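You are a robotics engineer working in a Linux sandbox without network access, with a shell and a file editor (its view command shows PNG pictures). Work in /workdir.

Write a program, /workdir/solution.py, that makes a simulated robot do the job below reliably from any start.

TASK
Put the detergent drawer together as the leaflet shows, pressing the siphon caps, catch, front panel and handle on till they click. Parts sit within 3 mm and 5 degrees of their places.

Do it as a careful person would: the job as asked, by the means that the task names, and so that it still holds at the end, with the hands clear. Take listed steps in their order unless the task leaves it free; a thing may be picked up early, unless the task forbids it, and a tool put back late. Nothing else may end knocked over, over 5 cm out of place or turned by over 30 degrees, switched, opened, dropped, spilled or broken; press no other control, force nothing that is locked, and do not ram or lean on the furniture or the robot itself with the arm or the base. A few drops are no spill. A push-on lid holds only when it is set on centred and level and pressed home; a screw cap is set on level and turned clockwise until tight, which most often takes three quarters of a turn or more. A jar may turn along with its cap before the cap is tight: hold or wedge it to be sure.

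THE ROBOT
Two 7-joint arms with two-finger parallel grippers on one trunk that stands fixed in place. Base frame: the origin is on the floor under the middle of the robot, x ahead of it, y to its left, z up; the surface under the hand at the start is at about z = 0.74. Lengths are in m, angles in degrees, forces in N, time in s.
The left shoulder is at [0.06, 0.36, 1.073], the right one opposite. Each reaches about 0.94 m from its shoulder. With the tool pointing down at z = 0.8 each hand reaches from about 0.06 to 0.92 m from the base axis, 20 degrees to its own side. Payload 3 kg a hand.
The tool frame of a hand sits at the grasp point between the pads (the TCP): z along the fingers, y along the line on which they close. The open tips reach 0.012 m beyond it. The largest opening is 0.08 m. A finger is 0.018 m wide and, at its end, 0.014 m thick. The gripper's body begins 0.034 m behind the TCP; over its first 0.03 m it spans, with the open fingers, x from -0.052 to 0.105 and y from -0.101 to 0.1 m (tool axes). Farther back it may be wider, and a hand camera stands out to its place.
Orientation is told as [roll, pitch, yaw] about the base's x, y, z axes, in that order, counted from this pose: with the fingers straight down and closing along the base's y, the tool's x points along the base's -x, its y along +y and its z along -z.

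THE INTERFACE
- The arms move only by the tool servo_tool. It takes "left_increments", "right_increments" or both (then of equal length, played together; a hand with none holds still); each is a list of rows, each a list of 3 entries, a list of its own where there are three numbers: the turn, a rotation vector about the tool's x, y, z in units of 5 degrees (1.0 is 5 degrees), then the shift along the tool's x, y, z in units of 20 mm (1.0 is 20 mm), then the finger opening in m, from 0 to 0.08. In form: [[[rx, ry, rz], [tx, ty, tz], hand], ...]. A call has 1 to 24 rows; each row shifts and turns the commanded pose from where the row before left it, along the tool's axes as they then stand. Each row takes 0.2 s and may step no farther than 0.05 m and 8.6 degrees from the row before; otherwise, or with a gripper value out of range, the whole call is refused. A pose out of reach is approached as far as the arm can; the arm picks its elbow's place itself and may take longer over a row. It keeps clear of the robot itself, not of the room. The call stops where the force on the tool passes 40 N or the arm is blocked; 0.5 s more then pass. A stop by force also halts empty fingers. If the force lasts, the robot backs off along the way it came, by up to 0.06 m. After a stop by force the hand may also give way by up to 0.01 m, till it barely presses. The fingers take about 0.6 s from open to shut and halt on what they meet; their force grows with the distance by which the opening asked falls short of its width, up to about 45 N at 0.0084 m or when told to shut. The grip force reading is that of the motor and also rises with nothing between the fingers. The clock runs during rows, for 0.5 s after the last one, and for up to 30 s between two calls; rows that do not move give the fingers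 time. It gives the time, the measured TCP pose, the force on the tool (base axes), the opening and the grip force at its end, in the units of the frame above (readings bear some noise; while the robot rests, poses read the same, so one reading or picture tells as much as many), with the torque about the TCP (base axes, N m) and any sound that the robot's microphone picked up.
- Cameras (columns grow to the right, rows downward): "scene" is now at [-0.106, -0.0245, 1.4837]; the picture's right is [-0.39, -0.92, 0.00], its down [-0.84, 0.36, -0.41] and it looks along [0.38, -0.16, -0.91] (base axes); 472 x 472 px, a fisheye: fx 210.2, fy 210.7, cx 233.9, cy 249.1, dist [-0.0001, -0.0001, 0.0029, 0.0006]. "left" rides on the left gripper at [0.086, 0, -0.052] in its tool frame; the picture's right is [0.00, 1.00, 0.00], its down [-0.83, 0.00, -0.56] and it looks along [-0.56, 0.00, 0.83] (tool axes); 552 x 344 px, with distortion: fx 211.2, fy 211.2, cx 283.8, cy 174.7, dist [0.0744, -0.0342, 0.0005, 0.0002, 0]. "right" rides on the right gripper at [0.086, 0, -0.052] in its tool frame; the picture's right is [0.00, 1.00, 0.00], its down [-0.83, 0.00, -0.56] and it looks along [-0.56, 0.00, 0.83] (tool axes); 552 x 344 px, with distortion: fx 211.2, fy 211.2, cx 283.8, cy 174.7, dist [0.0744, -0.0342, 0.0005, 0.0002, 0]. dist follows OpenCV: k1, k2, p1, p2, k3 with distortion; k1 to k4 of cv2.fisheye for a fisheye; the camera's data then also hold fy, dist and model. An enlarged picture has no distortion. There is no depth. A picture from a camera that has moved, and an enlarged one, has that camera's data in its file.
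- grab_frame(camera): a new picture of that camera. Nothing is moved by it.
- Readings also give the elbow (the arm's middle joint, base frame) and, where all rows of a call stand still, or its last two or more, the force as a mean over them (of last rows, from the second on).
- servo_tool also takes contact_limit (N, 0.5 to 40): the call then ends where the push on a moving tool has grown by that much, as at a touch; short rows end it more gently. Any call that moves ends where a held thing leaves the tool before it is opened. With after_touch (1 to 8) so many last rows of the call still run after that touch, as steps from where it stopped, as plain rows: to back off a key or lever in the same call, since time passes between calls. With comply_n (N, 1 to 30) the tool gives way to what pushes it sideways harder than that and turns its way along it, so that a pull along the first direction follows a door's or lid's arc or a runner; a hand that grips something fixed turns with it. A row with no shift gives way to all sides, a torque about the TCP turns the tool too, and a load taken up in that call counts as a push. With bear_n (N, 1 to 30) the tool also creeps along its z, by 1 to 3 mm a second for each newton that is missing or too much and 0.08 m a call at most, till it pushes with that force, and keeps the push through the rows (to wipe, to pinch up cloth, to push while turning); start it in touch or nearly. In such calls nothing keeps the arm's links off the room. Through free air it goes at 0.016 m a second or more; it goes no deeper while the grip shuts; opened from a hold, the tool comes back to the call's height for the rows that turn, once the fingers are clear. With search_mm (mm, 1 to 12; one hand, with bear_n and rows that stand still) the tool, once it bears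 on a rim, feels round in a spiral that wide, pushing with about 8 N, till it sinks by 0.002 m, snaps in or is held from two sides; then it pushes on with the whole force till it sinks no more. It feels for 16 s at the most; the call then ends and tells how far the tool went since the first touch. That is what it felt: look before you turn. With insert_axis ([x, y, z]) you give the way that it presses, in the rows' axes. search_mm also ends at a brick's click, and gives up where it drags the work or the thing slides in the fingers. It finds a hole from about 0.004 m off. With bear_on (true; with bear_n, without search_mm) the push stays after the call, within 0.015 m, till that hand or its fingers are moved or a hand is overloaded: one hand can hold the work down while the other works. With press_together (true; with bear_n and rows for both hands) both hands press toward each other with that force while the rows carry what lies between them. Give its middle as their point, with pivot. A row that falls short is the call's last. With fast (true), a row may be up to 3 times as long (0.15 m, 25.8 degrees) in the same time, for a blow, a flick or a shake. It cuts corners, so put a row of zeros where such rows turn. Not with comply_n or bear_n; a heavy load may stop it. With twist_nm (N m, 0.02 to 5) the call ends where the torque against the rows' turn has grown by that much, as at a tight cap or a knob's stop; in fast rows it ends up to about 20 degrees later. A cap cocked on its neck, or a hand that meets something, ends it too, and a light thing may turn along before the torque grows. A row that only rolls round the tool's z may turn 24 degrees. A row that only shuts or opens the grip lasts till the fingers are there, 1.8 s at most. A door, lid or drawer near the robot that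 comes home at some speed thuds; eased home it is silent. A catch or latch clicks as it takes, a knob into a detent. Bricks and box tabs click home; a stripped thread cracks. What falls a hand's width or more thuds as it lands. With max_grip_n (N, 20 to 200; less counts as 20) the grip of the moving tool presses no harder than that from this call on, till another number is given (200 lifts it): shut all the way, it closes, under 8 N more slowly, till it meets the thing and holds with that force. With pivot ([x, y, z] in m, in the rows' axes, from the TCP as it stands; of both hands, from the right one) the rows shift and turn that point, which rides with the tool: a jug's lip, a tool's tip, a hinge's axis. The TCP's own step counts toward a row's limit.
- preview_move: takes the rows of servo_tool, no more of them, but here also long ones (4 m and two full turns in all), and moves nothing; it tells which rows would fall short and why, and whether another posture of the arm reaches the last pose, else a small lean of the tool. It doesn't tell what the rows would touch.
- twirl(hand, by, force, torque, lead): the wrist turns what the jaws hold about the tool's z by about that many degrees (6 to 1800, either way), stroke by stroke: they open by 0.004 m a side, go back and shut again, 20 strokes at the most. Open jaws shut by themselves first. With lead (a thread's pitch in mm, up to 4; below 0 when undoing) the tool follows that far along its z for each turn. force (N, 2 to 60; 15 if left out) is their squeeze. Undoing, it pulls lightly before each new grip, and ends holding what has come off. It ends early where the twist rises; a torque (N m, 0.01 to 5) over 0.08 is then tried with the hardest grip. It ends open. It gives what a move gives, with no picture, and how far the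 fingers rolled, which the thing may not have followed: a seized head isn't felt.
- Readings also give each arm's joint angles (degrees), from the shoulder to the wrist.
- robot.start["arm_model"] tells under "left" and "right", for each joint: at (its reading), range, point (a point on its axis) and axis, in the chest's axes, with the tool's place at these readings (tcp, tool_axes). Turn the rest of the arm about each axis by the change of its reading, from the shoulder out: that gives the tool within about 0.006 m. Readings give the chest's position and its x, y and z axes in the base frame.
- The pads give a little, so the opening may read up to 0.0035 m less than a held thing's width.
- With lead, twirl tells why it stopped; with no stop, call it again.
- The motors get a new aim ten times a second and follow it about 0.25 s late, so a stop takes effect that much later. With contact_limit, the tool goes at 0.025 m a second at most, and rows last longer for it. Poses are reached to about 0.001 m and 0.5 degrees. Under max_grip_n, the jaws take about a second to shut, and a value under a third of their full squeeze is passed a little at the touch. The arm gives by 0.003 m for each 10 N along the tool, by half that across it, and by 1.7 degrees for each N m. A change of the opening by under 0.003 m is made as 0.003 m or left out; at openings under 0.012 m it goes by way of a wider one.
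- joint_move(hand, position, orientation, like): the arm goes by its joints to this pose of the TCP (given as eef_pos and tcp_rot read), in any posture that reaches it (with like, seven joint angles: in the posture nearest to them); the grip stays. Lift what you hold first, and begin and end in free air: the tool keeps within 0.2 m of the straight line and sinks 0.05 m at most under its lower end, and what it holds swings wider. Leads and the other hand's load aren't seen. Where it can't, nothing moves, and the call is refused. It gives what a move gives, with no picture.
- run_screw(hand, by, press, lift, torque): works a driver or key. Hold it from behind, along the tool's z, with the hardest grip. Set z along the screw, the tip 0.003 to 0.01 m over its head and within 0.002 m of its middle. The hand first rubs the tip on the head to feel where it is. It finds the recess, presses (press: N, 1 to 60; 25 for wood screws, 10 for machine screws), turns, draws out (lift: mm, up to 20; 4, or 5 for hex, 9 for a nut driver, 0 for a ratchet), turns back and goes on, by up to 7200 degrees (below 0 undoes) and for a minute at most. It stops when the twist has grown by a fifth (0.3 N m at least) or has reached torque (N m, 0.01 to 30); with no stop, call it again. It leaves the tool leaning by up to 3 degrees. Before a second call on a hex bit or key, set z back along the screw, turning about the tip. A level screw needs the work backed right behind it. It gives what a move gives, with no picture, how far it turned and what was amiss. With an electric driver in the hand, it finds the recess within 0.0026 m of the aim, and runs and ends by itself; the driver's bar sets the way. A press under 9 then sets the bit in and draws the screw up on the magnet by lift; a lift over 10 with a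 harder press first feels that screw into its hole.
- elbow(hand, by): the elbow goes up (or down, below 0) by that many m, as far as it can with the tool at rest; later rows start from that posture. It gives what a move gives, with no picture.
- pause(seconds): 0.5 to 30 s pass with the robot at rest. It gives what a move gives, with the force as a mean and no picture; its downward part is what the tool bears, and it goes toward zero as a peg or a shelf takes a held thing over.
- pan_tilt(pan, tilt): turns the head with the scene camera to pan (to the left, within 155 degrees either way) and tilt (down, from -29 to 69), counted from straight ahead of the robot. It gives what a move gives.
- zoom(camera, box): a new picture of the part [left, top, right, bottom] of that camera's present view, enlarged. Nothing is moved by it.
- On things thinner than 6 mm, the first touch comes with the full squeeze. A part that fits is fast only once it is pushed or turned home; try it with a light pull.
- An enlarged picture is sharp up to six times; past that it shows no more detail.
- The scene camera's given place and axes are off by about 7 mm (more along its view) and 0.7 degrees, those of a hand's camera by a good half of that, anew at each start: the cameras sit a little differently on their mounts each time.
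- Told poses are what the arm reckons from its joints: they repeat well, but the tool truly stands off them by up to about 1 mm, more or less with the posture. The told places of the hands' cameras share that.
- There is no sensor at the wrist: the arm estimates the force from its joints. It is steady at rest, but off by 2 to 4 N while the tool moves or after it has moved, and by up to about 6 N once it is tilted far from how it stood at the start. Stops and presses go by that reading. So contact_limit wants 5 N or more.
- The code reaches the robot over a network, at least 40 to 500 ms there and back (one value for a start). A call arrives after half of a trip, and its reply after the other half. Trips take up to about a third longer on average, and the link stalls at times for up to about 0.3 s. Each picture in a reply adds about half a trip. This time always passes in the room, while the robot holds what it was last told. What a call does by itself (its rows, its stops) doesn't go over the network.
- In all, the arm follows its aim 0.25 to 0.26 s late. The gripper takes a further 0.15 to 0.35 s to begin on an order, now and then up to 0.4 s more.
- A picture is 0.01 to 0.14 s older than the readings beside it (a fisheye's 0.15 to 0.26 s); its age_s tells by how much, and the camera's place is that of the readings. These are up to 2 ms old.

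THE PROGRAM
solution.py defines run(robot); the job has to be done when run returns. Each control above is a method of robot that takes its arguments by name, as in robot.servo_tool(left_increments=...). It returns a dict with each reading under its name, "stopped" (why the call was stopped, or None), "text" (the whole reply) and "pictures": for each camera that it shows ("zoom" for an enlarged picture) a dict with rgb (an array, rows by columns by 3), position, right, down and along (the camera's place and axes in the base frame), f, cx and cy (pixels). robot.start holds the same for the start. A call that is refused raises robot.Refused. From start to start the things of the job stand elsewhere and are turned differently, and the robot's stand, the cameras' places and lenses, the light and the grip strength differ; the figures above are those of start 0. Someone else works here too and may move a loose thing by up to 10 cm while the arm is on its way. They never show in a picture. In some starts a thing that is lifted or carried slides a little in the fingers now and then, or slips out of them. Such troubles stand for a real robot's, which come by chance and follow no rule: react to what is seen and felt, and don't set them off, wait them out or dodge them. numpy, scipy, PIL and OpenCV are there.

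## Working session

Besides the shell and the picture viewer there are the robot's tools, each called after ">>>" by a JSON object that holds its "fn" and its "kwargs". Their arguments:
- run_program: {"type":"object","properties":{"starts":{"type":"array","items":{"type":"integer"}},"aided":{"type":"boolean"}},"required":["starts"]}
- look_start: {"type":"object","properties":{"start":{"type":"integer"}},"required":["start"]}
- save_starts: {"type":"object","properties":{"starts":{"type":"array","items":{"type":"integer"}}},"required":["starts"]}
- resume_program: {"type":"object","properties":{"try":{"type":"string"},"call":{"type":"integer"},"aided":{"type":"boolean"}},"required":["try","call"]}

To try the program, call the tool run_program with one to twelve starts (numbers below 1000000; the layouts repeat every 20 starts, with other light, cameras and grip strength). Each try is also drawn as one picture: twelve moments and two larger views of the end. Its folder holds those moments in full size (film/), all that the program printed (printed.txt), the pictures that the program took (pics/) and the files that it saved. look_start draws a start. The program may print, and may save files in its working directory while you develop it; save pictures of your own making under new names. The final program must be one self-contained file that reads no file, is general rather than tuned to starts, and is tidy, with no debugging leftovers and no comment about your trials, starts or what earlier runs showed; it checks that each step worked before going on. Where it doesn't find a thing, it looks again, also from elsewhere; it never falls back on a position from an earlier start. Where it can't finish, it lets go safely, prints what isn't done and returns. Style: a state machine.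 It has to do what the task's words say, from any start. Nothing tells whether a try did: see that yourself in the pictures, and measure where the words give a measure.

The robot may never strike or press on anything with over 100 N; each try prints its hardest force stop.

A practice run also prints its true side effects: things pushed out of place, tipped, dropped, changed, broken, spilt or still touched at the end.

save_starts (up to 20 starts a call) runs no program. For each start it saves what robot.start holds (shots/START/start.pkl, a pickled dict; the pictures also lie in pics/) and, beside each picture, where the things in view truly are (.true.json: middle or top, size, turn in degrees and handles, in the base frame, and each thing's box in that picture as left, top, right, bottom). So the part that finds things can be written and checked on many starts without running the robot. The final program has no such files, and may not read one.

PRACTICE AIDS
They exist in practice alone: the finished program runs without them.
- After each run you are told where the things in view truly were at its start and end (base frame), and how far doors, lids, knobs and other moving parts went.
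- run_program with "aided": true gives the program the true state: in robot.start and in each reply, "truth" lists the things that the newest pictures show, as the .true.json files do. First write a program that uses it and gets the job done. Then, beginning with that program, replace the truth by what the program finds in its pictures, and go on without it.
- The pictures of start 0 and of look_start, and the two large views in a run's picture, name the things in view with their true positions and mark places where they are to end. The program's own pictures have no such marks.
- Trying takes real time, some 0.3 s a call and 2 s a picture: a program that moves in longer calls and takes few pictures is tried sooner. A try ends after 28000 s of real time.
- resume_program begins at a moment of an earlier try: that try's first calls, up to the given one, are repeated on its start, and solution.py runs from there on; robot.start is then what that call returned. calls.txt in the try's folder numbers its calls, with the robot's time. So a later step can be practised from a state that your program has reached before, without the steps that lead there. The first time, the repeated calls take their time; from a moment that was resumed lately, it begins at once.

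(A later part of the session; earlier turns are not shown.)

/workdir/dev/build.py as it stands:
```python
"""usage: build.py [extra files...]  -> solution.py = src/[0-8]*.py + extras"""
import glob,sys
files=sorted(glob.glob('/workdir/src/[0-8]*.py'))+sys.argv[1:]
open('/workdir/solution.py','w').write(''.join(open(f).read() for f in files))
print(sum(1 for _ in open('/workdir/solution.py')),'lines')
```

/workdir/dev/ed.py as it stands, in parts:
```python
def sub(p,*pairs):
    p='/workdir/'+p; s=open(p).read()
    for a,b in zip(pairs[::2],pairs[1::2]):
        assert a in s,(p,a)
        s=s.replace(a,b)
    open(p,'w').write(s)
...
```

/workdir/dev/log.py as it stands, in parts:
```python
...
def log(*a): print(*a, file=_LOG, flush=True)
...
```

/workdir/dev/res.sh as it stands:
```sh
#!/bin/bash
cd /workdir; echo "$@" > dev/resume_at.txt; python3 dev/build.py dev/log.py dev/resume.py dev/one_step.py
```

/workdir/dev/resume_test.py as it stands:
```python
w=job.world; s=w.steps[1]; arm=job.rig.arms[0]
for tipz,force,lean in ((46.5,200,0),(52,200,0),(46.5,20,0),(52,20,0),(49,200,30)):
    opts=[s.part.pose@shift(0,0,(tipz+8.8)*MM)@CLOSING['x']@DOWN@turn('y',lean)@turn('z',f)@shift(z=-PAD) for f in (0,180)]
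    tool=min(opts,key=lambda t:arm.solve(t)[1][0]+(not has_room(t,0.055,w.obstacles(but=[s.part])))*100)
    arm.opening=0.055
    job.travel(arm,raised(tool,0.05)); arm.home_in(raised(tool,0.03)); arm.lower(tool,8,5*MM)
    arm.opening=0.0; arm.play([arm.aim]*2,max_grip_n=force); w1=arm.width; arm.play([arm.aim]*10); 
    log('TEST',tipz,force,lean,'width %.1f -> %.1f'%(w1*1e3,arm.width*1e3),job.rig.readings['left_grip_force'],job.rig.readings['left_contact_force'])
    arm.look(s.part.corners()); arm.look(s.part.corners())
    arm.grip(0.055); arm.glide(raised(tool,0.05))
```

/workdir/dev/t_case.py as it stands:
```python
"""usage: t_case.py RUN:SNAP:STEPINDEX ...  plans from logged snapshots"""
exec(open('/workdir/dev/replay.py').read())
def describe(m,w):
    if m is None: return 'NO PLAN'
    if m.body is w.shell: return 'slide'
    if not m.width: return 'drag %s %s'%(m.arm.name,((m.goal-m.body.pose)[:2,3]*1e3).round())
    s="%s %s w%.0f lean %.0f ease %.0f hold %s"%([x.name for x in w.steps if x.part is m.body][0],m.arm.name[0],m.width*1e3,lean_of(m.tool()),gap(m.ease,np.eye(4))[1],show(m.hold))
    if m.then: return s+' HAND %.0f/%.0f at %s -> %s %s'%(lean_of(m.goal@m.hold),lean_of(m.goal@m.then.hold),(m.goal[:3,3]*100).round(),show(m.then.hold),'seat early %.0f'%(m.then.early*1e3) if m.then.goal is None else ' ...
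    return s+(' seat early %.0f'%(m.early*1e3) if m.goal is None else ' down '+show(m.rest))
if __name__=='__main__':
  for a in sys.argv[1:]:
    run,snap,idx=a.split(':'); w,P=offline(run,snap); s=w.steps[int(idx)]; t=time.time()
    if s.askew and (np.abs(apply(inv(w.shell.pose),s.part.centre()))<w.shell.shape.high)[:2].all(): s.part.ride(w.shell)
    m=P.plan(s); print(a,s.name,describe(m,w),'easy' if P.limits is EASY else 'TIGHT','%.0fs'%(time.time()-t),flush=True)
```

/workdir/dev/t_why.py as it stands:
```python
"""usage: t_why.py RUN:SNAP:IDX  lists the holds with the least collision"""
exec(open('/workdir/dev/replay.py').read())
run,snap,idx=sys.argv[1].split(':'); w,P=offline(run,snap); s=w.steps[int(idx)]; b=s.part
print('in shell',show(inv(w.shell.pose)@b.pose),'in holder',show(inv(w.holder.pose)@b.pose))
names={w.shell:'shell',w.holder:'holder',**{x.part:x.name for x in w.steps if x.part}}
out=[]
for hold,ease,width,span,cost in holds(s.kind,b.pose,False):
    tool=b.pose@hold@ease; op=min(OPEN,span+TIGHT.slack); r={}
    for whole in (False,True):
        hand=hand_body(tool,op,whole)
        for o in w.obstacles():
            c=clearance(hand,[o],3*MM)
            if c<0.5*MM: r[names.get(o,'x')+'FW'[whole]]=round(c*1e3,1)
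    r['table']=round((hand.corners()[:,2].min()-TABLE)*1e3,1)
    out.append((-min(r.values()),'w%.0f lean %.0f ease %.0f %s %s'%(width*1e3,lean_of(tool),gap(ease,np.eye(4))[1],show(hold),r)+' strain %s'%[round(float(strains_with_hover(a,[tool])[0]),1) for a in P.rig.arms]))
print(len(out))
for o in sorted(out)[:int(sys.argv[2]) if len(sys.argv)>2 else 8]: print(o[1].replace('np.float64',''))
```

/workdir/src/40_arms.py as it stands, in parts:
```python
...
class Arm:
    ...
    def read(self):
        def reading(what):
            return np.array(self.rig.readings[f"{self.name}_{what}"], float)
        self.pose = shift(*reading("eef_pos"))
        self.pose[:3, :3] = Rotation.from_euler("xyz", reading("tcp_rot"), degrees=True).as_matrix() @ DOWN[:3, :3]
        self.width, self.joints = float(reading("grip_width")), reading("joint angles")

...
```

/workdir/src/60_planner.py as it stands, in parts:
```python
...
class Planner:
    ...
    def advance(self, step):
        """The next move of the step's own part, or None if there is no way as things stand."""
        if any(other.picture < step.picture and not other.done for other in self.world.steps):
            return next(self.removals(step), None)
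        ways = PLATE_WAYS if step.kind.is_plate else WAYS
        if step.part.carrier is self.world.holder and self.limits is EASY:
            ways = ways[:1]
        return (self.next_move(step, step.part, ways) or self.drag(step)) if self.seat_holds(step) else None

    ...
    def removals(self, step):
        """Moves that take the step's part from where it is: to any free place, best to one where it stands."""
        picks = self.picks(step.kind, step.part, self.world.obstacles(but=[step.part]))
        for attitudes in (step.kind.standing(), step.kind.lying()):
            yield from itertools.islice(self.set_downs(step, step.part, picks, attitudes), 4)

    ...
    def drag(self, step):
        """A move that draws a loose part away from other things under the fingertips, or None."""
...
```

```bash
cd /workdir && cat dev/resume.py dev/one_step.py; tail -5 runs/030_start140/calls.txt | cut -c1-200; sed -n '183,185p' runs/030_start140/calls.txt | cut -c1-200
```

```text
# ======== practice only: goes on from a snapshot of an earlier try (dev/resume_at.txt: "RUN SNAPSHOT [STATE]")
import glob
def restore_job(robot, run, snap):
    folder = glob.glob('/workdir/runs/' + run + '*')[0]; d = pickle.load(open(glob.glob(folder + '/' + snap + '*.pkl')[0], 'rb'))
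    first = pickle.load(open('/workdir/shots/%d/start.pkl' % (int(re.search(r'start(\d+)', folder)[1]) % 20), 'rb'))
    class R:
        Refused = robot.Refused; start = {**first, **robot.start}
        def __getattr__(s, k): return getattr(robot, k)
    job = _J[0] = Job(R()); w = job.world; job.calibrated = True; _C[0] = d['call']; job.jams = d['jams']; job.clicks = -d['clicks']
    w.shell.pose, w.holder.pose, w.leaflet = d['shell'], d['holder'], [Body(SHAPES['leaflet'], p) for p in d['leaflet']]
    w.table = t = Table.__new__(Table); t.chart = Chart([])
    files = glob.glob(folder + '/table.pkl')
    t.to_edge = pickle.load(open(files[0], 'rb')) if files else np.load('/workdir/dev/worlds/edge%d.npy' % (int(re.search(r'start(\d+)', folder)[1]) % 20))
    t.clutter = [Body(Shape([p / MM], step=8.0), pose) for p, pose in d['clutter']]
    arms = dict(zip(HANDS, job.rig.arms)); car = {None: None, 'shell': w.shell, 'holder': w.holder, **arms}
    for a, l, s in zip(job.rig.arms, d['lens'], d['arms']): a.lens.error, a.lens.cast = l; a.aim, a.opening = s[:2]
    for s, p, done, askew, places in zip(w.steps, d['parts'], d['done'], d['askew'], d['places']):
        s.put(p and Body(s.kind.shape, p[1], car[p[0]]), askew); s.done = done
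        s.places = [Body(s.kind.shape, shift(*(c - s.kind.shape.middle))) for c in places]
        if p and p[0] in arms: arms[p[0]].load = s.part
    w.fixed = list(w.steps)
    if m := d['move']:
        m = tuple(m) + (np.eye(4), 0.0)[len(m) - 6:]
        job.move = Move(arms[m[0]], w.steps[m[1]].part if m[1] >= 0 else w.shell, m[2], m[6], m[3], m[8] if len(m) > 8 else m[3] + 0.012, 0, m[4], m[5], m[7])
        if len(m) > 9 and (t := m[9]): job.move.then = Move(job.rig.other(job.move.arm), job.move.body, t[0], np.eye(4), t[1], t[2], 0, *t[3:])
    return job, d.get('next')
def run(robot):
    words = open('/workdir/dev/resume_at.txt').read().split(); t0 = time.time()
    job, state = restore_job(robot, *words[:2]); state = words[2] if len(words) > 2 else state
    try:
        if state == 'test': exec(open('/workdir/dev/resume_test.py').read(), {**globals(), 'job': job})
        else: job.run(getattr(job, state))
    except Exception: log(traceback.format_exc()); print(traceback.format_exc()[-600:])
    log('END t%.0f calls %d views %d cpu %.0f real %.0f' % (job.rig.readings['t'], _C[0], _N[0], time.process_time(), time.time() - t0))


# ======== practice only: ends when the first step is done
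_plan4 = Job.plan; _FIRST = []
def plan(self):
    if not _FIRST: _FIRST.append(self.step)
    return None if _FIRST[0].done else _plan4(self)
Job.plan = plan
MOST_SURVEYS = 1
345 1134.0 s grab_frame
346 1167.5 s servo_tool
347 1170.9 s servo_tool
348 1171.8 s servo_tool
349 1172.6 s servo_tool
183 376.0 s grab_frame
184 410.3 s servo_tool
185 415.2 s servo_tool
```

```bash
cd /workdir && dev/res.sh 030_start140 s183_search
```

```text
2523 lines
```

>>> {"fn": "resume_program", "kwargs": {"try": "030_start140", "call": 183, "aided": true}}

```text
start 140: the program ran to its end; ended at 689 s after 73 calls; force stops 0; side effects: none; picture: runs/031_start140/film.png
truly, at the start (base frame, m): drawer shell middle [0.64, -0.074, 0.765], turned -86.0 degrees; long divider middle [0.522, 0.232, 0.781], turned 14.0 degrees; short divider middle [0.483, 0.162, 0.781], turned -76.0 degrees; liquid flap middle [0.454, 0.273, 0.781], turned -76.0 degrees; softener insert middle [0.727, -0.229, 0.77], turned -70.0 degrees; siphon cap middle [0.471, -0.191, 0.749], turned 49.0 degrees; siphon cap middle [0.521, -0.213, 0.756], turned -60.0 degrees; stop catch middle [0.429, -0.325, 0.755], turned -90.0 degrees; front panel middle [0.578, 0.246, 0.788], turned -76.0 degrees; pull handle middle [0.78, -0.409, 0.754], turned -4.0 degrees; slotted holder middle [0.522, 0.232, 0.757], turned -76.0 degrees
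truly, at the end (base frame, m): drawer shell middle [0.641, -0.072, 0.765], turned -87.0 degrees; long divider middle [0.645, -0.084, 0.775], turned 93.0 degrees; short divider middle [0.617, -0.359, 0.741], turned 91.0 degrees; liquid flap middle [0.643, -0.039, 0.775], turned -86.0 degrees; softener insert middle [0.727, -0.229, 0.77], turned -70.0 degrees; siphon cap middle [0.717, -0.113, 0.764], turned -113.0 degrees; siphon cap middle [0.573, -0.129, 0.753], turned -147.0 degrees; stop catch middle [0.429, -0.325, 0.755], turned -90.0 degrees; front panel middle [0.578, 0.246, 0.788], turned -75.0 degrees; pull handle middle [0.78, -0.409, 0.754], turned -4.0 degrees; slotted holder middle [0.521, 0.231, 0.757], turned -75.0 degrees
Not done: short divider, cap, insert, catch, panel, handle
```

```bash
cd /workdir && python3 dev/summ.py 031; grep -E "find|move|servo|!|^DRAG|^SLIDE|cpu" runs/031_start140/log.txt | cut -c1-260 | head -50; ls runs/031_start140 | grep -E "^s" | tr '\n' ' '
```

```text
031_start140 END t689 calls 256 views 18 cpu 254 real 443 
    | cap c183:p<L> DRAG(c183)  SEARCH(c188) [in shell]p<L> DRAG(c203)  SEARCH(c208) [in shell]p<R>agl | short c230:cDp[no plan] SURVEY(c238) p[no plan] GIVEUP(c254) 
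    move left cap [568.0 -144.8 756.2 | -98.4 73.8 3.8] pick [555.4 -137.1 775.6 | 180.0 0.0 180.0] w0 cost 0.1 early 0
    cpu 30
DRAG cap c183 t376 v0
    c186 l servo {'contact_limit': 6} z37.0 F [-2.3 -1.7 -1.8] w0.0 stopped in row 13 : 
    c187 l servo {'bear_n': 6} z36.1 F [-2.  -5.2  7.2] w0.0 
    find cap [1, 2, 3, 4] [ 565. -129.  760.] ('[564.7 -150.6 753.3 | 82.3 62.2 -176.4]', array([ 562., -134.,  754.]), 'tilt 86') truth [([0.718, -0.113, 0.764], -112.0, 0), ([0.562, -0.133, 0.753], -168.0, 85)]
    ! in shell
    cpu 11
    move left cap [574.8 -139.5 753.3 | 82.3 62.2 -176.4] pick [562.9 -131.9 774.6 | 180.0 0.0 180.0] w0 cost 0.1 early 0
    cpu 25
DRAG cap c203 t452 v4
    c206 l servo {'contact_limit': 6} z36.7 F [-4.2 -1.8 -0.9] w0.0 stopped in row 13 : 
    c207 l servo {'bear_n': 6} z35.9 F [-1.  -4.7  6. ] w0.0 
    find cap [5, 6, 7, 8] [ 572. -123.  760.] ('[576.1 -146.7 753.8 | -83.2 -75.8 3.9]', array([ 573., -130.,  754.]), 'tilt 88') truth [([0.718, -0.113, 0.764], -113.0, 0), ([0.573, -0.129, 0.753], -152.0, 84)]
    ! in shell
    cpu 11
    move right short divider [594.5 -360.0 740.8 | 30.0 0.0 90.0] pick [648.0 -117.6 798.8 | 180.0 -0.0 -86.5] w3 cost 4.8 early 0
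    cpu 69
    c228 r servo {'contact_limit': 8} z58.3 F [-1.5  1.6 -0.9] w9.8 
    c236 r servo {'contact_limit': 6} z47.6 F [-2.4  1.1  1.4] w2.8 stopped in row 11 : 
    ! no plan
    cpu 45
    cpu 19
    ! no plan
    cpu 44
END t689 calls 256 views 18 cpu 254 real 443
s183_plan.pkl s188_drag.pkl s203_plan.pkl s203_search.pkl s208_drag.pkl s221_plan.pkl s221_search.pkl s225_approach.pkl s229_grasp.pkl s230_lift.pkl s232_carry.pkl s238_plan.pkl s238_set_down.pkl s254_plan.pkl s254_survey.pkl s256_give_up.pkl solution.py 
```

```bash
cd /workdir && cat > /tmp/e.py <<'E'
exec(open('/workdir/dev/ed.py').read())
sub('src/60_planner.py','''            return next(self.removals(step), None)
''','''            return next(self.removals(step), None) or self.drag(step)
''')
E
python3 /tmp/e.py; python3 dev/t_why.py 031_start140:s238_plan:4 6 2>/dev/null; python3 dev/t_case.py 031_start140:s238_plan:4 031_start140:s221_search:4; python3 dev/pic.py 031_start140 5,6,7 0.573,-0.11,0.76 200
```

```text
in shell [69.9 -73.6 13.5 | -83.16 -75.86 90.30] in holder [379.4 -43.0 13.7 | -83.05 -75.86 79.13]
670
w33 lean 24 ease 0 [10.3 -4.0 16.7 | -90.00 0.00 52.50] {'shellF': (-3.0), 'long dividerF': (-2.8), 'shellW': (-3.0), 'long dividerW': (-2.8), 'table': (9.1)} strain [0.0, 7.6]
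w33 lean 24 ease 0 [10.3 -4.0 16.7 | 90.00 -0.00 -127.50] {'shellF': (-3.0), 'long dividerF': (-2.8), 'shellW': (-3.0), 'long dividerW': (-2.8), 'table': (9.1)} strain [0.0, 7.6]
w33 lean 16 ease 0 [9.8 -3.5 16.7 | -90.00 0.00 60.00] {'shellF': (-3.2), 'long dividerF': (-3.2), 'shellW': (-3.2), 'long dividerW': (-3.2), 'table': (9.1)} strain [0.0, 2.4]
w33 lean 16 ease 0 [9.8 -3.5 16.7 | 90.00 -0.00 -120.00] {'shellF': (-3.2), 'long dividerF': (-3.2), 'shellW': (-3.2), 'long dividerW': (-3.2), 'table': (9.1)} strain [0.0, 2.4]
w33 lean 16 ease 0 [5.9 -2.5 16.6 | -90.00 0.00 60.00] {'shellF': (-3.2), 'long dividerF': (-3.5), 'shellW': (-3.2), 'long dividerW': (-3.5), 'table': (5.1)} strain [0.0, 2.6]
w33 lean 16 ease 0 [5.9 -2.5 16.6 | 90.00 -0.00 -120.00] {'shellF': (-3.2), 'long dividerF': (-3.5), 'shellW': (-3.2), 'long dividerW': (-3.5), 'table': (5.1)} strain [0.0, 2.6]
031_start140:s238_plan:4 cap flap r w3 lean 0 ease 0 hold [0.0 -0.0 54.5 | 180.00 0.00 0.00] down [549.0 -540.0 741.5 | 90.00 0.00 90.00] TIGHT 54s
031_start140:s221_search:4 cap short divider r w3 lean 0 ease 0 hold [0.0 0.0 54.5 | 180.00 0.00 0.00] down [579.0 -360.0 741.5 | 90.00 0.00 90.00] TIGHT 76s
```

View /tmp/o.png

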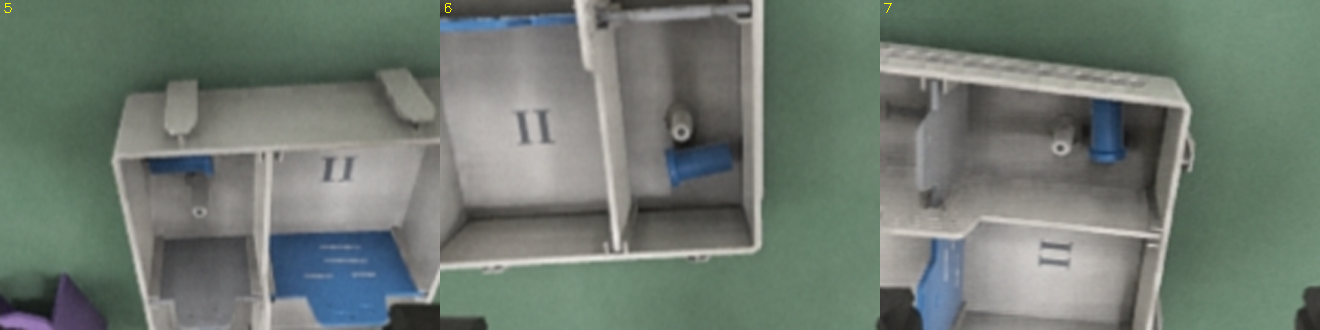

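```bash
cd /workdir && echo "031_start140 s238_set_down" > dev/resume_at.txt && python3 dev/build.py dev/log.py dev/resume.py && head -3 runs/031_start140/calls.txt && tail -2 runs/031_start140/calls.txt
```

```text
2514 lines
1 2.2 s servo_tool
2 4.5 s servo_tool
3 4.6 s grab_frame
255 686.1 s servo_tool
256 689.0 s servo_tool
```

>>> {"fn": "resume_program", "kwargs": {"try": "031_start140", "call": 238, "aided": true}}

```text
start 140: the program ran to its end; ended at 2718 s after 860 calls; force stops 0; side effects: none; picture: runs/032_start140/film.png
truly, at the start (base frame, m): drawer shell middle [0.64, -0.074, 0.765], turned -86.0 degrees; long divider middle [0.522, 0.232, 0.781], turned 14.0 degrees; short divider middle [0.483, 0.162, 0.781], turned -76.0 degrees; liquid flap middle [0.454, 0.273, 0.781], turned -76.0 degrees; softener insert middle [0.727, -0.229, 0.77], turned -70.0 degrees; siphon cap middle [0.471, -0.191, 0.749], turned 49.0 degrees; siphon cap middle [0.521, -0.213, 0.756], turned -60.0 degrees; stop catch middle [0.429, -0.325, 0.755], turned -90.0 degrees; front panel middle [0.578, 0.246, 0.788], turned -76.0 degrees; pull handle middle [0.78, -0.409, 0.754], turned -4.0 degrees; slotted holder middle [0.522, 0.232, 0.757], turned -76.0 degrees
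truly, at the end (base frame, m): drawer shell middle [0.591, -0.042, 0.765], turned -110.0 degrees; long divider middle [0.591, -0.054, 0.775], turned -110.0 degrees; short divider middle [0.579, -0.084, 0.775], turned -111.0 degrees; liquid flap middle [0.606, -0.011, 0.775], turned -110.0 degrees; softener insert middle [0.528, -0.066, 0.774], turned -110.0 degrees; siphon cap middle [0.644, -0.11, 0.764], turned -136.0 degrees; stop catch middle [0.708, -0.048, 0.79], turned -111.0 degrees; front panel middle [0.484, -0.002, 0.78], turned -110.0 degrees; pull handle middle [0.473, 0.002, 0.804], turned -110.0 degrees; slotted holder middle [0.509, 0.251, 0.757], turned -74.0 degrees
solution.py:1958: UserWarning: Gimbal lock detected. Setting third angle to zero since it is not possible to uniquely determine all angles.
  state = state()
The drawer is put together.
```

```bash
cd /workdir && python3 dev/summ.py 032; grep -E "find|move|!|^DRAG|^SLIDE|heard|^SURVEY" runs/032_start140/log.txt | cut -c1-230 | head -90
```

```text
032_start140 END t2718 calls 1098 views 205 cpu 568 real 2555 
    | short c238:p<R>agl | flap c246:cDp<L>agl | long c262:cDp<L> DRAG(c270)  SEARCH(c274)  SURVEY(c286) p SEARCH(c311) [in shell]p<L> DRAG(c324)  SEARCH(c329) [in shell]p<L> DRAG(c343)  SEARCH(c348)  SURVEY(c360) p SEARCH(c384) [in shell]p<L> DRAG(c395)  SEARCH(c403)  SURVEY(c413) p SEARCH(c440) [in shell]p<L> DRAG(c452)  SEARCH(c456)  SURVEY(c466) p SEARCH(c492) [in shell]p<R>Dp<L>ap<L>aglcH PUTDOWN(c552) [short][J][short][short][thud] SEARCH(c563) [J][level]p<L>aglc DROPPED(c586)  SEARCH(c587) [level]p<L>aglcH PUTDOWN(c619) [J] SEARCH(c627) [level]p<L>aglcH PUTDOWN(c659) [J] SEARCH(c667) [level]p<L>aglc DROPPED(c689)  SEARCH(c690) [level]p<L>aglcH PUTDOWN(c720) [J] SEARCH(c728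) [level]p<L>aglc DROPPED(c751)  SEARCH(c752) [level]p<L>aglcH[J]lcAIPok | flap c800:p<R>aglcHlcAIok | short c834:p<R>aglcHlcAIcAIPok | cap c880:p<L>a[J]glcDRok | insert c924:p<R>aglcAIcAIPok | catch c956:p<L>ag SLIDE(c965) Rok | panel c993:p<L>a SURVEY(c996) p<L>agl DROPPED(c1024)  SEARCH(c1025) [askew]Lok | handle c1071:Rok | None c1094:p FIN(c1094) 
    move right flap [564.5 -540.0 740.8 | 30.0 0.0 90.0] pick [642.9 -38.7 798.8 | 180.0 0.0 -86.4] w3 cost 5.4 early 0
    move left long divider [730.0 315.5 743.3 | 30.0 0.0 -0.0] pick [644.7 -84.2 802.9 | -180.0 0.0 -176.7] w3 cost 14.3 early 0
    move left cap [584.2 -96.4 754.3 | -83.1 -75.8 3.7] pick [572.8 -126.8 775.1 | 180.0 0.0 180.0] w0 cost 0.1 early 0
DRAG long divider c270 t704 v4
SURVEY long divider c286 t765 v8
    find cap [21, 22, 23, 24] [581. -80. 760.] ('[586.1 -103.6 754.0 | -80.2 -74.6 -1.4]', array([584., -87., 755.]), 'tilt 87') truth [([0.72, -0.086, 0.764], -118.0, 0), ([0.583, -0.086, 0.753], 1.0, 85)]
    ! in shell
    move left cap [572.0 -98.5 754.0 | -80.2 -74.6 -1.4] pick [579.7 -90.9 773.5 | -180.0 0.0 -140.0] w0 cost 0.2 early 0
DRAG long divider c324 t880 v24
    find cap [25, 26, 27, 28] [570. -82. 760.] ('[569.2 -101.0 752.6 | -84.5 -11.4 -2.1]', array([569., -85., 754.]), 'tilt 85') truth [([0.72, -0.085, 0.764], -118.0, 0), ([0.569, -0.084, 0.753], -174.0, 85)]
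    ! in shell
    move left cap [584.6 -53.4 752.6 | -84.5 -11.4 -2.1] pick [569.3 -88.1 774.1 | 180.0 0.0 180.0] w0 cost 0.1 early 0
DRAG long divider c343 t954 v28
SURVEY long divider c360 t1020 v32
    find cap [45, 46, 47, 48] [585. -37. 760.] ('[583.5 -55.6 752.9 | -83.1 -46.4 -7.0]', array([584., -39., 754.]), 'tilt 85') truth [([0.728, -0.054, 0.764], -123.0, 0), ([0.584, -0.038, 0.753], -160.0, 85)]
    ! in shell
    move left cap [599.0 -8.0 752.9 | -83.1 -46.4 -7.0] pick [583.0 -42.5 774.3 | 180.0 0.0 -20.0] w0 cost 0.1 early 0
DRAG long divider c395 t1122 v48
SURVEY long divider c413 t1191 v52
    find cap [65, 66, 67, 68] [600.   8. 760.] ('[599.6 -12.6 753.2 | -78.1 -63.9 -12.4]', array([600.,   4., 755.]), 'tilt 85') truth [([0.738, -0.029, 0.764], -129.0, 0), ([0.599, 0.003, 0.753], -160.0, 85)]
    ! in shell
    move left cap [615.1 35.0 753.2 | -78.1 -63.9 -12.4] pick [602.4 5.9 774.9 | 180.0 0.0 -20.0] w0 cost 0.1 early 0
DRAG long divider c452 t1300 v68
SURVEY long divider c466 t1357 v72
    find cap [85, 86, 87, 88] [616.  51. 760.] ('[613.9 29.8 754.5 | -74.3 -81.1 -18.2]', array([615.,  46., 755.]), 'tilt 88') truth [([0.745, -0.008, 0.764], -136.0, 0), ([0.614, 0.045, 0.753], -160.0, 85)]
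    ! in shell
    move right cap [520.0 -76.4 748.0 | 0.0 -85.0 -90.0] pick [615.7 56.2 763.9 | 171.1 17.2 -95.0] w21 cost 0.9 early 0
    move left long divider [450.2 32.5 968.2 | 57.0 15.0 -0.0] pick [819.2 295.9 751.8 | 180.0 0.0 0.0] w45 cost 1.1 early 0
    move left long divider [450.3 32.5 968.2 | 57.0 15.0 -0.0] pick [817.7 297.9 751.8 | 180.0 0.0 0.7] w45 cost 1.1 early 0
    c562 l servo {} z274.4 F [-3.2 -0.5 -2. ] w57.0  heard: thud
    find long divider [97, 98, 99, 100] [790. 360. 760.] ('[661.9 343.0 747.0 | 90.0 0.1 152.3]', array([676., 370., 747.]), 'tilt 90') truth [([0.676, 0.369, 0.747], -28.0, 90)]
    ! level
    move left long divider [537.2 32.7 945.1 | 57.0 15.0 -0.0] pick [752.1 321.1 751.8 | -180.0 0.1 152.3] w45 cost 1.1 early 0
    find long divider [102, 103, 104, 105] [666. 362. 760.] ('[680.2 313.7 747.5 | 90.0 -0.1 161.2]', array([690., 343., 747.]), 'tilt 90') truth [([0.69, 0.342, 0.747], 161.0, 90)]
    ! level
    move left long divider [537.2 32.5 944.8 | 57.0 15.0 -0.0] pick [772.6 306.0 752.8 | -180.0 -0.1 161.2] w45 cost 1.2 early 0
    find long divider [109, 110, 111, 112] [790. 360. 760.] ('[787.8 392.4 747.2 | 90.0 0.1 1.3]', array([789., 361., 747.]), 'tilt 90') truth [([0.788, 0.36, 0.747], -179.0, 90)]
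    ! level
    move left long divider [537.2 32.6 945.0 | 57.0 15.0 -0.0] pick [698.4 367.9 752.5 | -180.0 0.1 1.3] w45 cost 1.1 early 0
    find long divider [116, 117, 118, 119] [790. 360. 760.] ('[788.0 393.2 747.1 | 90.0 0.0 3.9]', array([790., 362., 747.]), 'tilt 90') truth [([0.789, 0.361, 0.747], -176.0, 90)]
    ! level
    move left long divider [537.3 32.7 945.2 | 57.0 15.0 -0.0] pick [699.7 364.6 751.8 | -180.0 0.0 3.9] w45 cost 1.1 early 0
    find long divider [121, 122, 123, 124] [789. 363. 760.] ('[788.9 394.2 747.3 | 90.0 0.0 3.6]', array([791., 363., 747.]), 'tilt 90') truth [([0.79, 0.362, 0.746], 94.0, 90)]
    ! level
    move left long divider [537.2 32.5 944.9 | 57.0 15.0 -0.0] pick [700.5 366.1 752.6 | -180.0 0.0 3.6] w45 cost 1.1 early 0
    find long divider [128, 129, 130, 131] [790. 360. 760.] ('[788.3 394.4 747.0 | 90.0 0.0 2.9]', array([790., 363., 747.]), 'tilt 90') truth [([0.79, 0.362, 0.747], -177.0, 90)]
    ! level
    move left long divider [537.2 32.7 945.1 | 57.0 15.0 -0.0] pick [699.6 367.3 751.8 | -180.0 0.0 2.9] w45 cost 1.1 early 0
    find long divider [133, 134, 135, 136] [775. 343. 760.] ('[788.7 393.7 747.2 | 90.0 0.0 2.5]', array([790., 363., 747.]), 'tilt 90') truth [([0.79, 0.362, 0.746], 92.0, 90)]
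    ! level
    move left long divider [537.2 32.5 944.9 | 57.0 15.0 -0.0] pick [699.8 367.4 752.5 | -180.0 0.0 2.5] w45 cost 1.1 early 0
    move right flap [503.7 -18.8 953.9 | 45.2 5.3 -174.7] pick [575.7 -507.0 751.8 | 180.0 0.0 90.0] w45 cost 1.5 early 0
    move right short divider [492.4 -13.0 951.6 | 33.0 -15.0 -180.0] pick [595.2 -360.0 751.8 | -180.0 0.0 -180.0] w62 cost 1.5 early 0
    move left cap [491.2 -59.3 740.7 | 0.0 -5.0 30.0] pick [520.0 -62.6 757.5 | 180.0 32.5 90.0] w16 cost 5.9 early 0
    move right cap seat pick [490.0 -60.0 771.0 | 180.0 0.0 30.0] w21 cost 0.1 early 0
    c920 r servo {'contact_limit': 20} z38.1 F [-0.1  1.6  0.1] w19.6 stopped in row 10 :  heard: snap
    move right insert seat pick [728.9 -230.4 798.0 | 180.0 -0.0 -160.0] w4 cost 0.1 early 0
    move left None [593.3 -41.9 740.3 | 0.0 0.0 -110.3] pick [645.6 159.5 788.8 | 180.0 0.0 159.7] w3 cost 0.0 early 0
SLIDE catch c965 t2446 v176
    move right catch seat pick [428.9 -325.7 763.5 | -180.0 -7.5 -90.0] w16 cost 1.6 early 0
    c989 r servo {'contact_limit': 20} z58.8 F [-3.9  1.1 -1.6] w15.4 stopped in row 10 :  heard: snap
    move left panel seat pick [579.8 279.9 801.4 | 180.0 -0.4 113.5] w7 cost 0.3 early 14
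SURVEY panel c996 t2498 v183
    move left panel seat pick [563.1 266.8 800.8 | 179.7 -0.3 106.3] w7 cost 0.3 early 14
    find panel [193, 194, 195, 196] [565. 267. 760.] ('[563.0 268.2 752.9 | 0.5 -0.1 -73.7]', array([566., 269., 791.]), 'tilt 1') truth [([0.565, 0.268, 0.788], -74.0, 0)]
    ! askew
    move left panel seat pick [562.5 268.2 802.9 | 179.5 0.1 106.3] w7 cost 0.3 early 14
    c1070 r servo {'contact_limit': 20} z68.4 F [-3.4 -0.8  1. ] w0.0 stopped in row 9 :  heard: snap
    move right handle seat pick [779.1 -409.9 763.5 | 180.0 -0.0 -5.0] w29 cost 0.2 early 0
    c1090 r servo {'contact_limit': 20} z74.7 F [-2.2  0.  -0.4] w28.0 stopped in row 9 :  heard: snap
```

```bash
cd /workdir && sed -n '/^PLAN long divider c5[23]/,/^PLAN flap c800/p' runs/032_start140/log.txt | grep -vE "fit shell|find|cpu|^SEARCH|^PLAN|! level|^APPROACH|^GRASP" | cut -c1-250 | grep -vE "fit long divider \[[0-9]+\] 0.[0-2]" | head -120
```

```text
    move left long divider [450.2 32.5 968.2 | 57.0 15.0 -0.0] pick [819.2 295.9 751.8 | 180.0 0.0 0.0] w45 cost 1.1 early 0
    then [541.5 16.5 961.0 | 147.0 15.0 0.0] [458.5 -16.5 999.0 | 123.0 -15.0 180.0] take [-0.0 0.0 58.5 | 180.0 0.0 180.0] give [90.0 5.3 22.5 | 90.0 0.0 0.0] early 0
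    fit long divider [91] 0.69 [-0.6 0.1 -1.4 | -0.0 0.7 -0.0]
    fit long divider [91] 0.60 [-0.0 0.1 0.1 | 0.0 0.7 0.0]
    fit long divider [91] 0.31 [-6.9 0.0 9.6 | 0.0 20.7 0.0]
    fit long divider [91] 0.69 [-1.7 0.1 -0.8 | -0.0 0.7 -0.0]
    move left long divider [450.3 32.5 968.2 | 57.0 15.0 -0.0] pick [817.7 297.9 751.8 | 180.0 0.0 0.7] w45 cost 1.1 early 0
    then [541.5 16.5 961.0 | 147.0 15.0 0.0] [458.5 -16.5 999.0 | 123.0 -15.0 180.0] take [-0.0 0.0 58.5 | 180.0 0.0 180.0] give [90.0 5.2 22.5 | 90.0 0.0 0.0] early 0
    fit long divider [94] 0.69 [0.9 0.0 -0.5 | -0.0 0.7 0.0]
    fit long divider [94] 0.59 [-1.6 0.0 -0.8 | 0.0 0.7 -0.0]
    fit long divider [94] 0.68 [0.3 0.0 0.1 | -0.0 -0.0 0.0]
    home 3 [-0.5 -0.3 0.4 | 0.1 0.2 0.2]
    c538 l servo {'contact_limit': 8} z11.9 F [-4.5 -2.  -1. ] w57.0 
    shut w44.1
LIFT long divider c539 t1558 v94
CARRY long divider c540 t1560 v94
    posture off left 49 [ -18.7   21.8   49.3  120.6   28.2   44.  -167.9]
HAND_OVER long divider c543 t1569 v94
    fit long divider [95] 0.50 [-1.7 1.5 -1.0 | 0.1 0.2 -0.0]
    fit long divider [95] 0.50 [-1.9 1.5 -1.1 | 0.2 0.1 -0.1]
    fit long divider [95] 0.33 [2.1 2.2 -1.7 | 0.1 -0.6 1.1]
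    fit long divider [95] 0.54 [-1.4 7.4 -1.3 | 15.1 0.4 0.5]
    fit long divider [95] 0.53 [-2.0 -4.8 1.0 | -15.8 0.4 -0.2]
    fit long divider [95, 96] 0.45 [-2.2 -1.9 -0.6 | -0.1 -0.2 -0.0]
    fit long divider [95, 96] 0.45 [-2.4 -1.9 -0.6 | -0.1 -0.2 -0.1]
    fit long divider [95, 96] 0.45 [-2.4 -1.9 -0.6 | -0.1 -0.2 -0.1]
    fit long divider [95, 96] 0.45 [-2.6 5.0 -1.1 | 15.8 0.1 -0.1]
    fit long divider [95, 96] 0.44 [-1.9 -8.3 2.0 | -16.0 -0.6 0.2]
    c549 r servo {'contact_limit': 8} z256.6 F [-0.7 -2.3 -0.5] w14.3 
    shut w12.3
PUT_DOWN long divider c552 t1581 v96
    FELL SHORT left [880.4 368.7 811.1 | 147.1 14.9 0.2] [810.1 367.8 895.7 | 147.1 15.0 0.4] [ -14.6   74.3   19.8   28.1   12.3   96.  -181.8]
    c555 l joint {} z310.0 F [-1.4 -3.4 -2.9] w44.1 
    FELL SHORT left [880.4 368.7 811.1 | 147.1 14.9 0.2] [809.9 366.7 899.0 | 146.9 14.7 0.1] [ -12.1   72.5   10.5   29.6   21.1   96.  -184. ]
    c558 l servo {'contact_limit': 6} z153.3 F [-3.2 -2.6 -1.5] w44.1 
    c559 l servo {'contact_limit': 6} z142.2 F [-2.3 -2.1 -1.7] w44.1 
    c560 l servo {'contact_limit': 6} z137.4 F [-3.2 -0.6 -1.2] w44.1 
    FELL SHORT left [812.2 366.7 877.4 | 147.0 14.3 0.4] [742.9 364.6 1014.1 | 147.0 13.7 0.6] [ -36.6   45.1   41.5   73.6    4.9   83.2 -177.7]
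    c562 l servo {} z274.4 F [-3.2 -0.5 -2. ] w57.0  heard: thud
    c565 l joint {} z324.7 F [-1.6 -0.3 -1.5] w80.1 
    move left long divider [537.2 32.7 945.1 | 57.0 15.0 -0.0] pick [752.1 321.1 751.8 | -180.0 0.1 152.3] w45 cost 1.1 early 0
    then [454.5 16.4 984.1 | 147.0 15.0 0.0] [545.5 -16.4 975.9 | 123.0 -15.0 180.0] take [-0.0 0.0 58.5 | 180.0 0.0 180.0] give [-90.0 4.7 22.5 | 90.0 0.0 -0.0] early 0
    fit long divider [101] 0.71 [-4.1 0.3 -3.5 | 0.0 2.2 -0.1]
    fit long divider [101] 0.62 [-0.1 0.2 10.5 | 0.0 7.4 0.1]
    fit long divider [101] 0.76 [-0.3 0.2 -0.5 | 0.0 -0.0 -0.1]
    c581 l servo {'contact_limit': 8} z11.8 F [-3.1 -1.7 -0.8] w57.0 
    shut w44.1
LIFT long divider c582 t1660 v101
CARRY long divider c583 t1661 v101
    c585 l servo {} z130.8 F [-3.4 -0.7 -1.2] w0.7 stopped in row 5 : the held thing left the tool; the commanded pose is now the measured one
DROPPED long divider c586 t1665 v101
    move left long divider [537.2 32.5 944.8 | 57.0 15.0 -0.0] pick [772.6 306.0 752.8 | -180.0 -0.1 161.2] w45 cost 1.2 early 0
    then [454.6 16.6 984.4 | 147.0 15.0 0.0] [545.4 -16.6 975.6 | 123.0 -15.0 180.0] take [-0.0 0.0 58.5 | 180.0 0.0 180.0] give [-90.0 5.4 22.5 | 90.0 0.0 -0.0] early 0
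    fit long divider [106] 0.75 [-7.4 0.2 -1.2 | 0.0 1.1 -0.1]
    fit long divider [106] 0.65 [1.4 0.2 9.6 | 0.0 6.3 0.1]
    fit long divider [106] 0.78 [-0.3 0.0 -0.5 | -0.0 -0.0 0.0]
    c603 l servo {'contact_limit': 8} z12.9 F [-3.4 -3.4 -1.4] w56.7 
    shut w44.1
LIFT long divider c604 t1717 v106
CARRY long divider c605 t1719 v106
    posture off left 43 [ -10.     2.3   42.9  133.4   47.2   48.5 -176. ]
HAND_OVER long divider c609 t1727 v106
    fit long divider [107] 0.61 [0.1 1.4 -2.6 | 0.2 0.5 0.4]
    fit long divider [107] 0.61 [0.1 1.4 -2.6 | 0.2 0.5 0.4]
    fit long divider [107] 0.61 [0.1 1.4 -2.6 | 0.2 0.5 0.4]
    fit long divider [107] 0.63 [0.2 7.3 -3.3 | 14.4 0.3 0.2]
    fit long divider [107] 0.63 [0.2 -5.5 -0.4 | -15.8 0.3 0.2]
    fit long divider [107, 108] 0.43 [0.1 -2.8 -1.4 | 0.0 0.3 -0.2]
    fit long divider [107, 108] 0.43 [0.1 -2.8 -1.5 | 0.0 0.3 -0.2]
    fit long divider [107, 108] 0.43 [-0.0 -2.7 -1.4 | 0.1 0.5 -0.3]
    fit long divider [107, 108] 0.42 [0.3 2.7 -3.6 | 12.8 -0.2 -0.2]
    fit long divider [107, 108] 0.44 [0.2 -9.9 1.6 | -16.1 -0.1 -0.3]
    c616 r servo {'contact_limit': 8} z232.4 F [-0.8  0.6 -1. ] w14.7 
    shut w12.3
PUT_DOWN long divider c619 t1741 v108
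    c621 l joint {} z244.4 F [-4.  -0.3 -2.1] w44.1 
    c624 l servo {'contact_limit': 6} z62.7 F [-4.  -2.   0.3] w44.1 
    c625 l servo {'contact_limit': 6} z50.2 F [-2.6 -2.7  0.1] w44.1 
    posture off left 35 [ 19.2  57.7 -35.4  58.3  28.1  87.9 -11.5]
    move left long divider [537.2 32.6 945.0 | 57.0 15.0 -0.0] pick [698.4 367.9 752.5 | -180.0 0.1 1.3] w45 cost 1.1 early 0
    then [454.6 16.5 984.3 | 147.0 15.0 0.0] [545.4 -16.5 975.7 | 123.0 -15.0 180.0] take [-0.0 0.0 58.5 | 180.0 0.0 180.0] give [-90.0 5.1 22.5 | 90.0 0.0 -0.0] early 0
    fit long divider [113] 0.70 [-3.2 0.3 -1.5 | 0.0 1.2 -0.1]
    fit long divider [113] 0.45 [-3.8 0.1 14.5 | 0.0 11.3 0.0]
    fit long divider [113] 0.76 [-0.7 0.1 -1.0 | 0.0 -0.0 -0.0]
    home 3 [-0.4 0.3 0.1 | 0.2 -0.1 0.2]
    c644 l servo {'contact_limit': 8} z12.5 F [-3.5 -1.6 -1.2] w57.0 
    shut w44.1
LIFT long divider c645 t1807 v113
CARRY long divider c646 t1809 v113
    posture off left 51 [ -18.6    2.4   51.6  133.8   47.3   48.4 -176.5]
HAND_OVER long divider c649 t1814 v113
    fit long divider [114] 0.60 [0.1 1.7 -0.6 | 0.1 -0.5 0.1]
    fit long divider [114] 0.60 [0.1 1.7 -0.6 | 0.1 -0.5 0.0]
    fit long divider [114] 0.60 [0.1 1.7 -0.6 | 0.1 -0.5 0.0]
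    fit long divider [114] 0.61 [0.2 7.2 -1.2 | 14.6 -0.6 -0.4]
    fit long divider [114] 0.62 [0.2 -4.5 1.2 | -15.6 -0.7 0.2]
    fit long divider [114, 115] 0.44 [-0.1 -3.1 -0.7 | 0.1 -0.1 -0.2]
    fit long divider [114, 115] 0.40 [-0.2 -2.6 -0.5 | 0.5 0.1 -0.4]
    fit long divider [114, 115] 0.38 [-0.3 -2.4 -0.4 | 0.7 0.1 -0.6]
    fit long divider [114, 115] 0.49 [-0.0 3.3 -1.7 | 15.3 -0.3 -0.3]
    fit long divider [114, 115] 0.44 [-0.0 -9.4 2.0 | -15.9 -0.2 0.1]
    c656 r servo {'contact_limit': 8} z234.0 F [-1.4 -0.2 -0.4] w15.0 
    shut w12.3
PUT_DOWN long divider c659 t1829 v115
    c661 l joint {} z244.0 F [ 0.4 -2.2 -1.1] w44.1 
    c664 l servo {'contact_limit': 6} z61.4 F [-2.1 -1.7  0. ] w44.1 
    c665 l servo {'contact_limit': 6} z49.0 F [-2.2 -0.8  1.3] w44.1 
    posture off left 41 [ 22.1  59.  -40.7  58.9  32.   88.6 -13. ]
    move left long divider [537.3 32.7 945.2 | 57.0 15.0 -0.0] pick [699.7 364.6 751.8 | -180.0 0.0 3.9] w45 cost 1.1 early 0
    then [454.5 16.4 984.0 | 147.0 15.0 0.0] [545.5 -16.4 976.0 | 123.0 -15.0 180.0] take [-0.0 0.0 58.5 | 180.0 0.0 180.0] give [-90.0 4.6 22.5 | 90.0 0.0 -0.0] early 0
    fit long divider [120] 0.72 [-1.9 0.3 -1.9 | 0.0 -1.2 -0.1]
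    fit long divider [120] 0.62 [1.7 0.2 5.2 | 0.0 4.0 0.1]
    fit long divider [120] 0.75 [-0.8 0.1 -1.2 | 0.0 -0.0 -0.0]
    c684 l servo {'contact_limit': 8} z12.1 F [-1.9 -0.9 -2. ] w57.0 
    shut w44.1
LIFT long divider c685 t1896 v120
CARRY long divider c686 t1897 v120
    c688 l servo {} z122.5 F [-1.3 -1.2 -2. ] w33.9 stopped in row 3 : the held thing left the tool; the commanded pose is now the measured one
DROPPED long divider c689 t1901 v120
    move left long divider [537.2 32.5 944.9 | 57.0 15.0 -0.0] pick [700.5 366.1 752.6 | -180.0 0.0 3.6] w45 cost 1.1 early 0
```

```bash
cd /workdir && cat > /tmp/t.py <<'E'
import glob,re,collections,numpy as np
S=collections.defaultdict(list); X=collections.Counter()
for f in glob.glob('/workdir/runs/02[26]*/log.txt')+glob.glob('/workdir/runs/030*/log.txt'):
    st=None; first=False
    for l in open(f):
        if l[0]!=' ': st=l.split()[0]; first=True
        m=re.match(r'    fit (?!shell)(.*?) \[(.*?)\] (\d\.\d+)',l)
        if m and st=='ALIGN' and first: S[m[1]].append(float(m[3])); first=False
        m=re.match(r'    then .* give \[(\S+) (\S+) (\S+)',l)
        if m: X[(name,abs(round(float(m[1]))),round(float(m[3])))]+=1
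        m=re.match(r'    move \w+ (.*?) (seat|\[)',l)
        if m: name=m[1]
for k,v in S.items(): print(k,len(v),np.percentile(v,[0,5,20,50,80]).round(2))
print(sorted(X.items()))
E
python3 /tmp/t.py; grep -A7 -E "^ALIGN (cap|insert|catch|handle|panel)" runs/032_start140/log.txt | grep -E "fit [^s]" | cut -c1-100
```

```text
long divider 33 [0.45 0.47 0.48 0.53 0.56]
flap 45 [0.37 0.51 0.55 0.61 0.65]
short divider 41 [0.33 0.44 0.46 0.49 0.54]
panel 32 [0.36 0.44 0.52 0.56 0.62]
cap 36 [0.52 0.54 0.56 0.6  0.63]
insert 25 [0.5  0.54 0.56 0.57 0.59]
catch 23 [0.46 0.48 0.5  0.53 0.56]
handle 29 [0.3  0.32 0.38 0.48 0.53]
[(('flap', 33, 22), 1), (('flap', 34, 22), 2), (('flap', 35, 22), 1), (('handle', 24, 11), 1), (('handle', 26, 20), 2), (('handle', 31, 1), 1), (('handle', 32, 14), 1), (('handle', 33, 13), 1), (('handle', 34, 14), 4), (('handle', 34, 15), 1), (('handle', 35, 14), 1), (('long divider', 34, 22), 1), (('long divider', 53, 22), 1), (('long divider', 70, 22), 1), (('long divider', 72, 22), 1), (('panel', 0, 26), 2), (('panel', 67, 64), 1), (('panel', 67, 66), 17), (('panel', 68, 65), 1), (('short divider', 0, 9), 1), (('short divider', 12, 31), 1), (('short divider', 15, 31), 2), (('short divider', 29, 22), 1)]
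    fit cap [165, 166] 0.63 [0.8 -0.2 1.3 | -0.0 -0.1 0.0]
    fit cap [165, 166] 0.63 [0.8 -0.2 1.3 | -0.0 -0.1 0.0]
    fit cap [165, 166] 0.63 [0.8 -0.2 1.3 | -0.0 -0.1 0.0]
    fit cap [165, 166] 0.55 [0.6 7.8 2.2 | 13.1 1.1 0.6]
    fit cap [165, 166] 0.59 [0.9 -8.2 2.5 | -14.4 -0.2 0.0]
    fit insert [170, 171] 0.59 [-0.2 -0.4 1.6 | 0.1 0.0 -0.1]
    fit insert [170, 171] 0.59 [-0.2 -0.4 1.6 | 0.1 0.0 -0.1]
    fit insert [170, 171] 0.59 [-0.2 -0.4 1.6 | 0.1 0.0 -0.1]
    fit insert [170, 171] 0.59 [-15.8 -0.3 3.9 | 0.1 16.0 -0.1]
    fit insert [170, 171] 0.59 [15.4 -0.4 3.8 | 0.1 -16.0 0.0]
    fit insert [173, 174] 0.60 [0.6 -1.7 0.1 | -2.3 -0.1 -0.0]
    fit insert [173, 174] 0.60 [0.6 -1.7 0.1 | -2.3 -0.1 -0.0]
    fit insert [173, 174] 0.60 [0.6 -1.7 0.1 | -2.3 -0.1 -0.0]
    fit insert [173, 174] 0.60 [-14.9 -1.7 2.1 | -2.3 15.9 -0.0]
    fit insert [173, 174] 0.60 [16.1 -1.7 2.4 | -2.3 -16.1 0.0]
    fit catch [180, 181] 0.58 [0.6 -0.0 -0.6 | -0.0 -0.4 -0.1]
    fit catch [180, 181] 0.57 [0.6 -0.0 -0.6 | -0.0 -0.5 -0.1]
    fit catch [180, 181] 0.57 [0.6 -0.0 -0.6 | -0.0 -0.5 -0.1]
    fit catch [180, 181] 0.59 [0.6 -6.4 0.2 | -15.3 -0.0 2.0]
    fit catch [180, 181] 0.59 [0.7 6.3 0.3 | 15.2 -0.2 -2.2]
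    fit panel [199, 200] 0.54 [0.2 -0.5 -1.3 | 0.1 0.1 0.0]
    fit panel [199, 200] 0.54 [0.2 -0.5 -1.3 | 0.0 0.1 0.0]
    fit panel [199, 200] 0.54 [0.2 -0.5 -1.3 | 0.1 0.1 0.0]
    fit panel [199, 200] 0.52 [0.1 -12.4 1.0 | -14.0 0.0 -0.4]
    fit panel [199, 200] 0.43 [0.1 14.5 1.5 | 14.4 0.2 -0.3]
    fit handle [203, 204] 0.46 [0.1 -0.4 0.1 | 0.4 0.4 -0.9]
    fit handle [203, 204] 0.46 [0.1 -0.5 0.1 | 0.4 0.3 -0.8]
    fit handle [203, 204] 0.46 [0.2 -0.5 0.1 | 0.4 0.3 -0.8]
    fit handle [203, 204] 0.46 [-0.2 6.2 1.0 | 16.3 0.7 -0.9]
    fit handle [203, 204] 0.46 [0.5 -7.0 1.1 | -15.2 0.1 -0.5]
```

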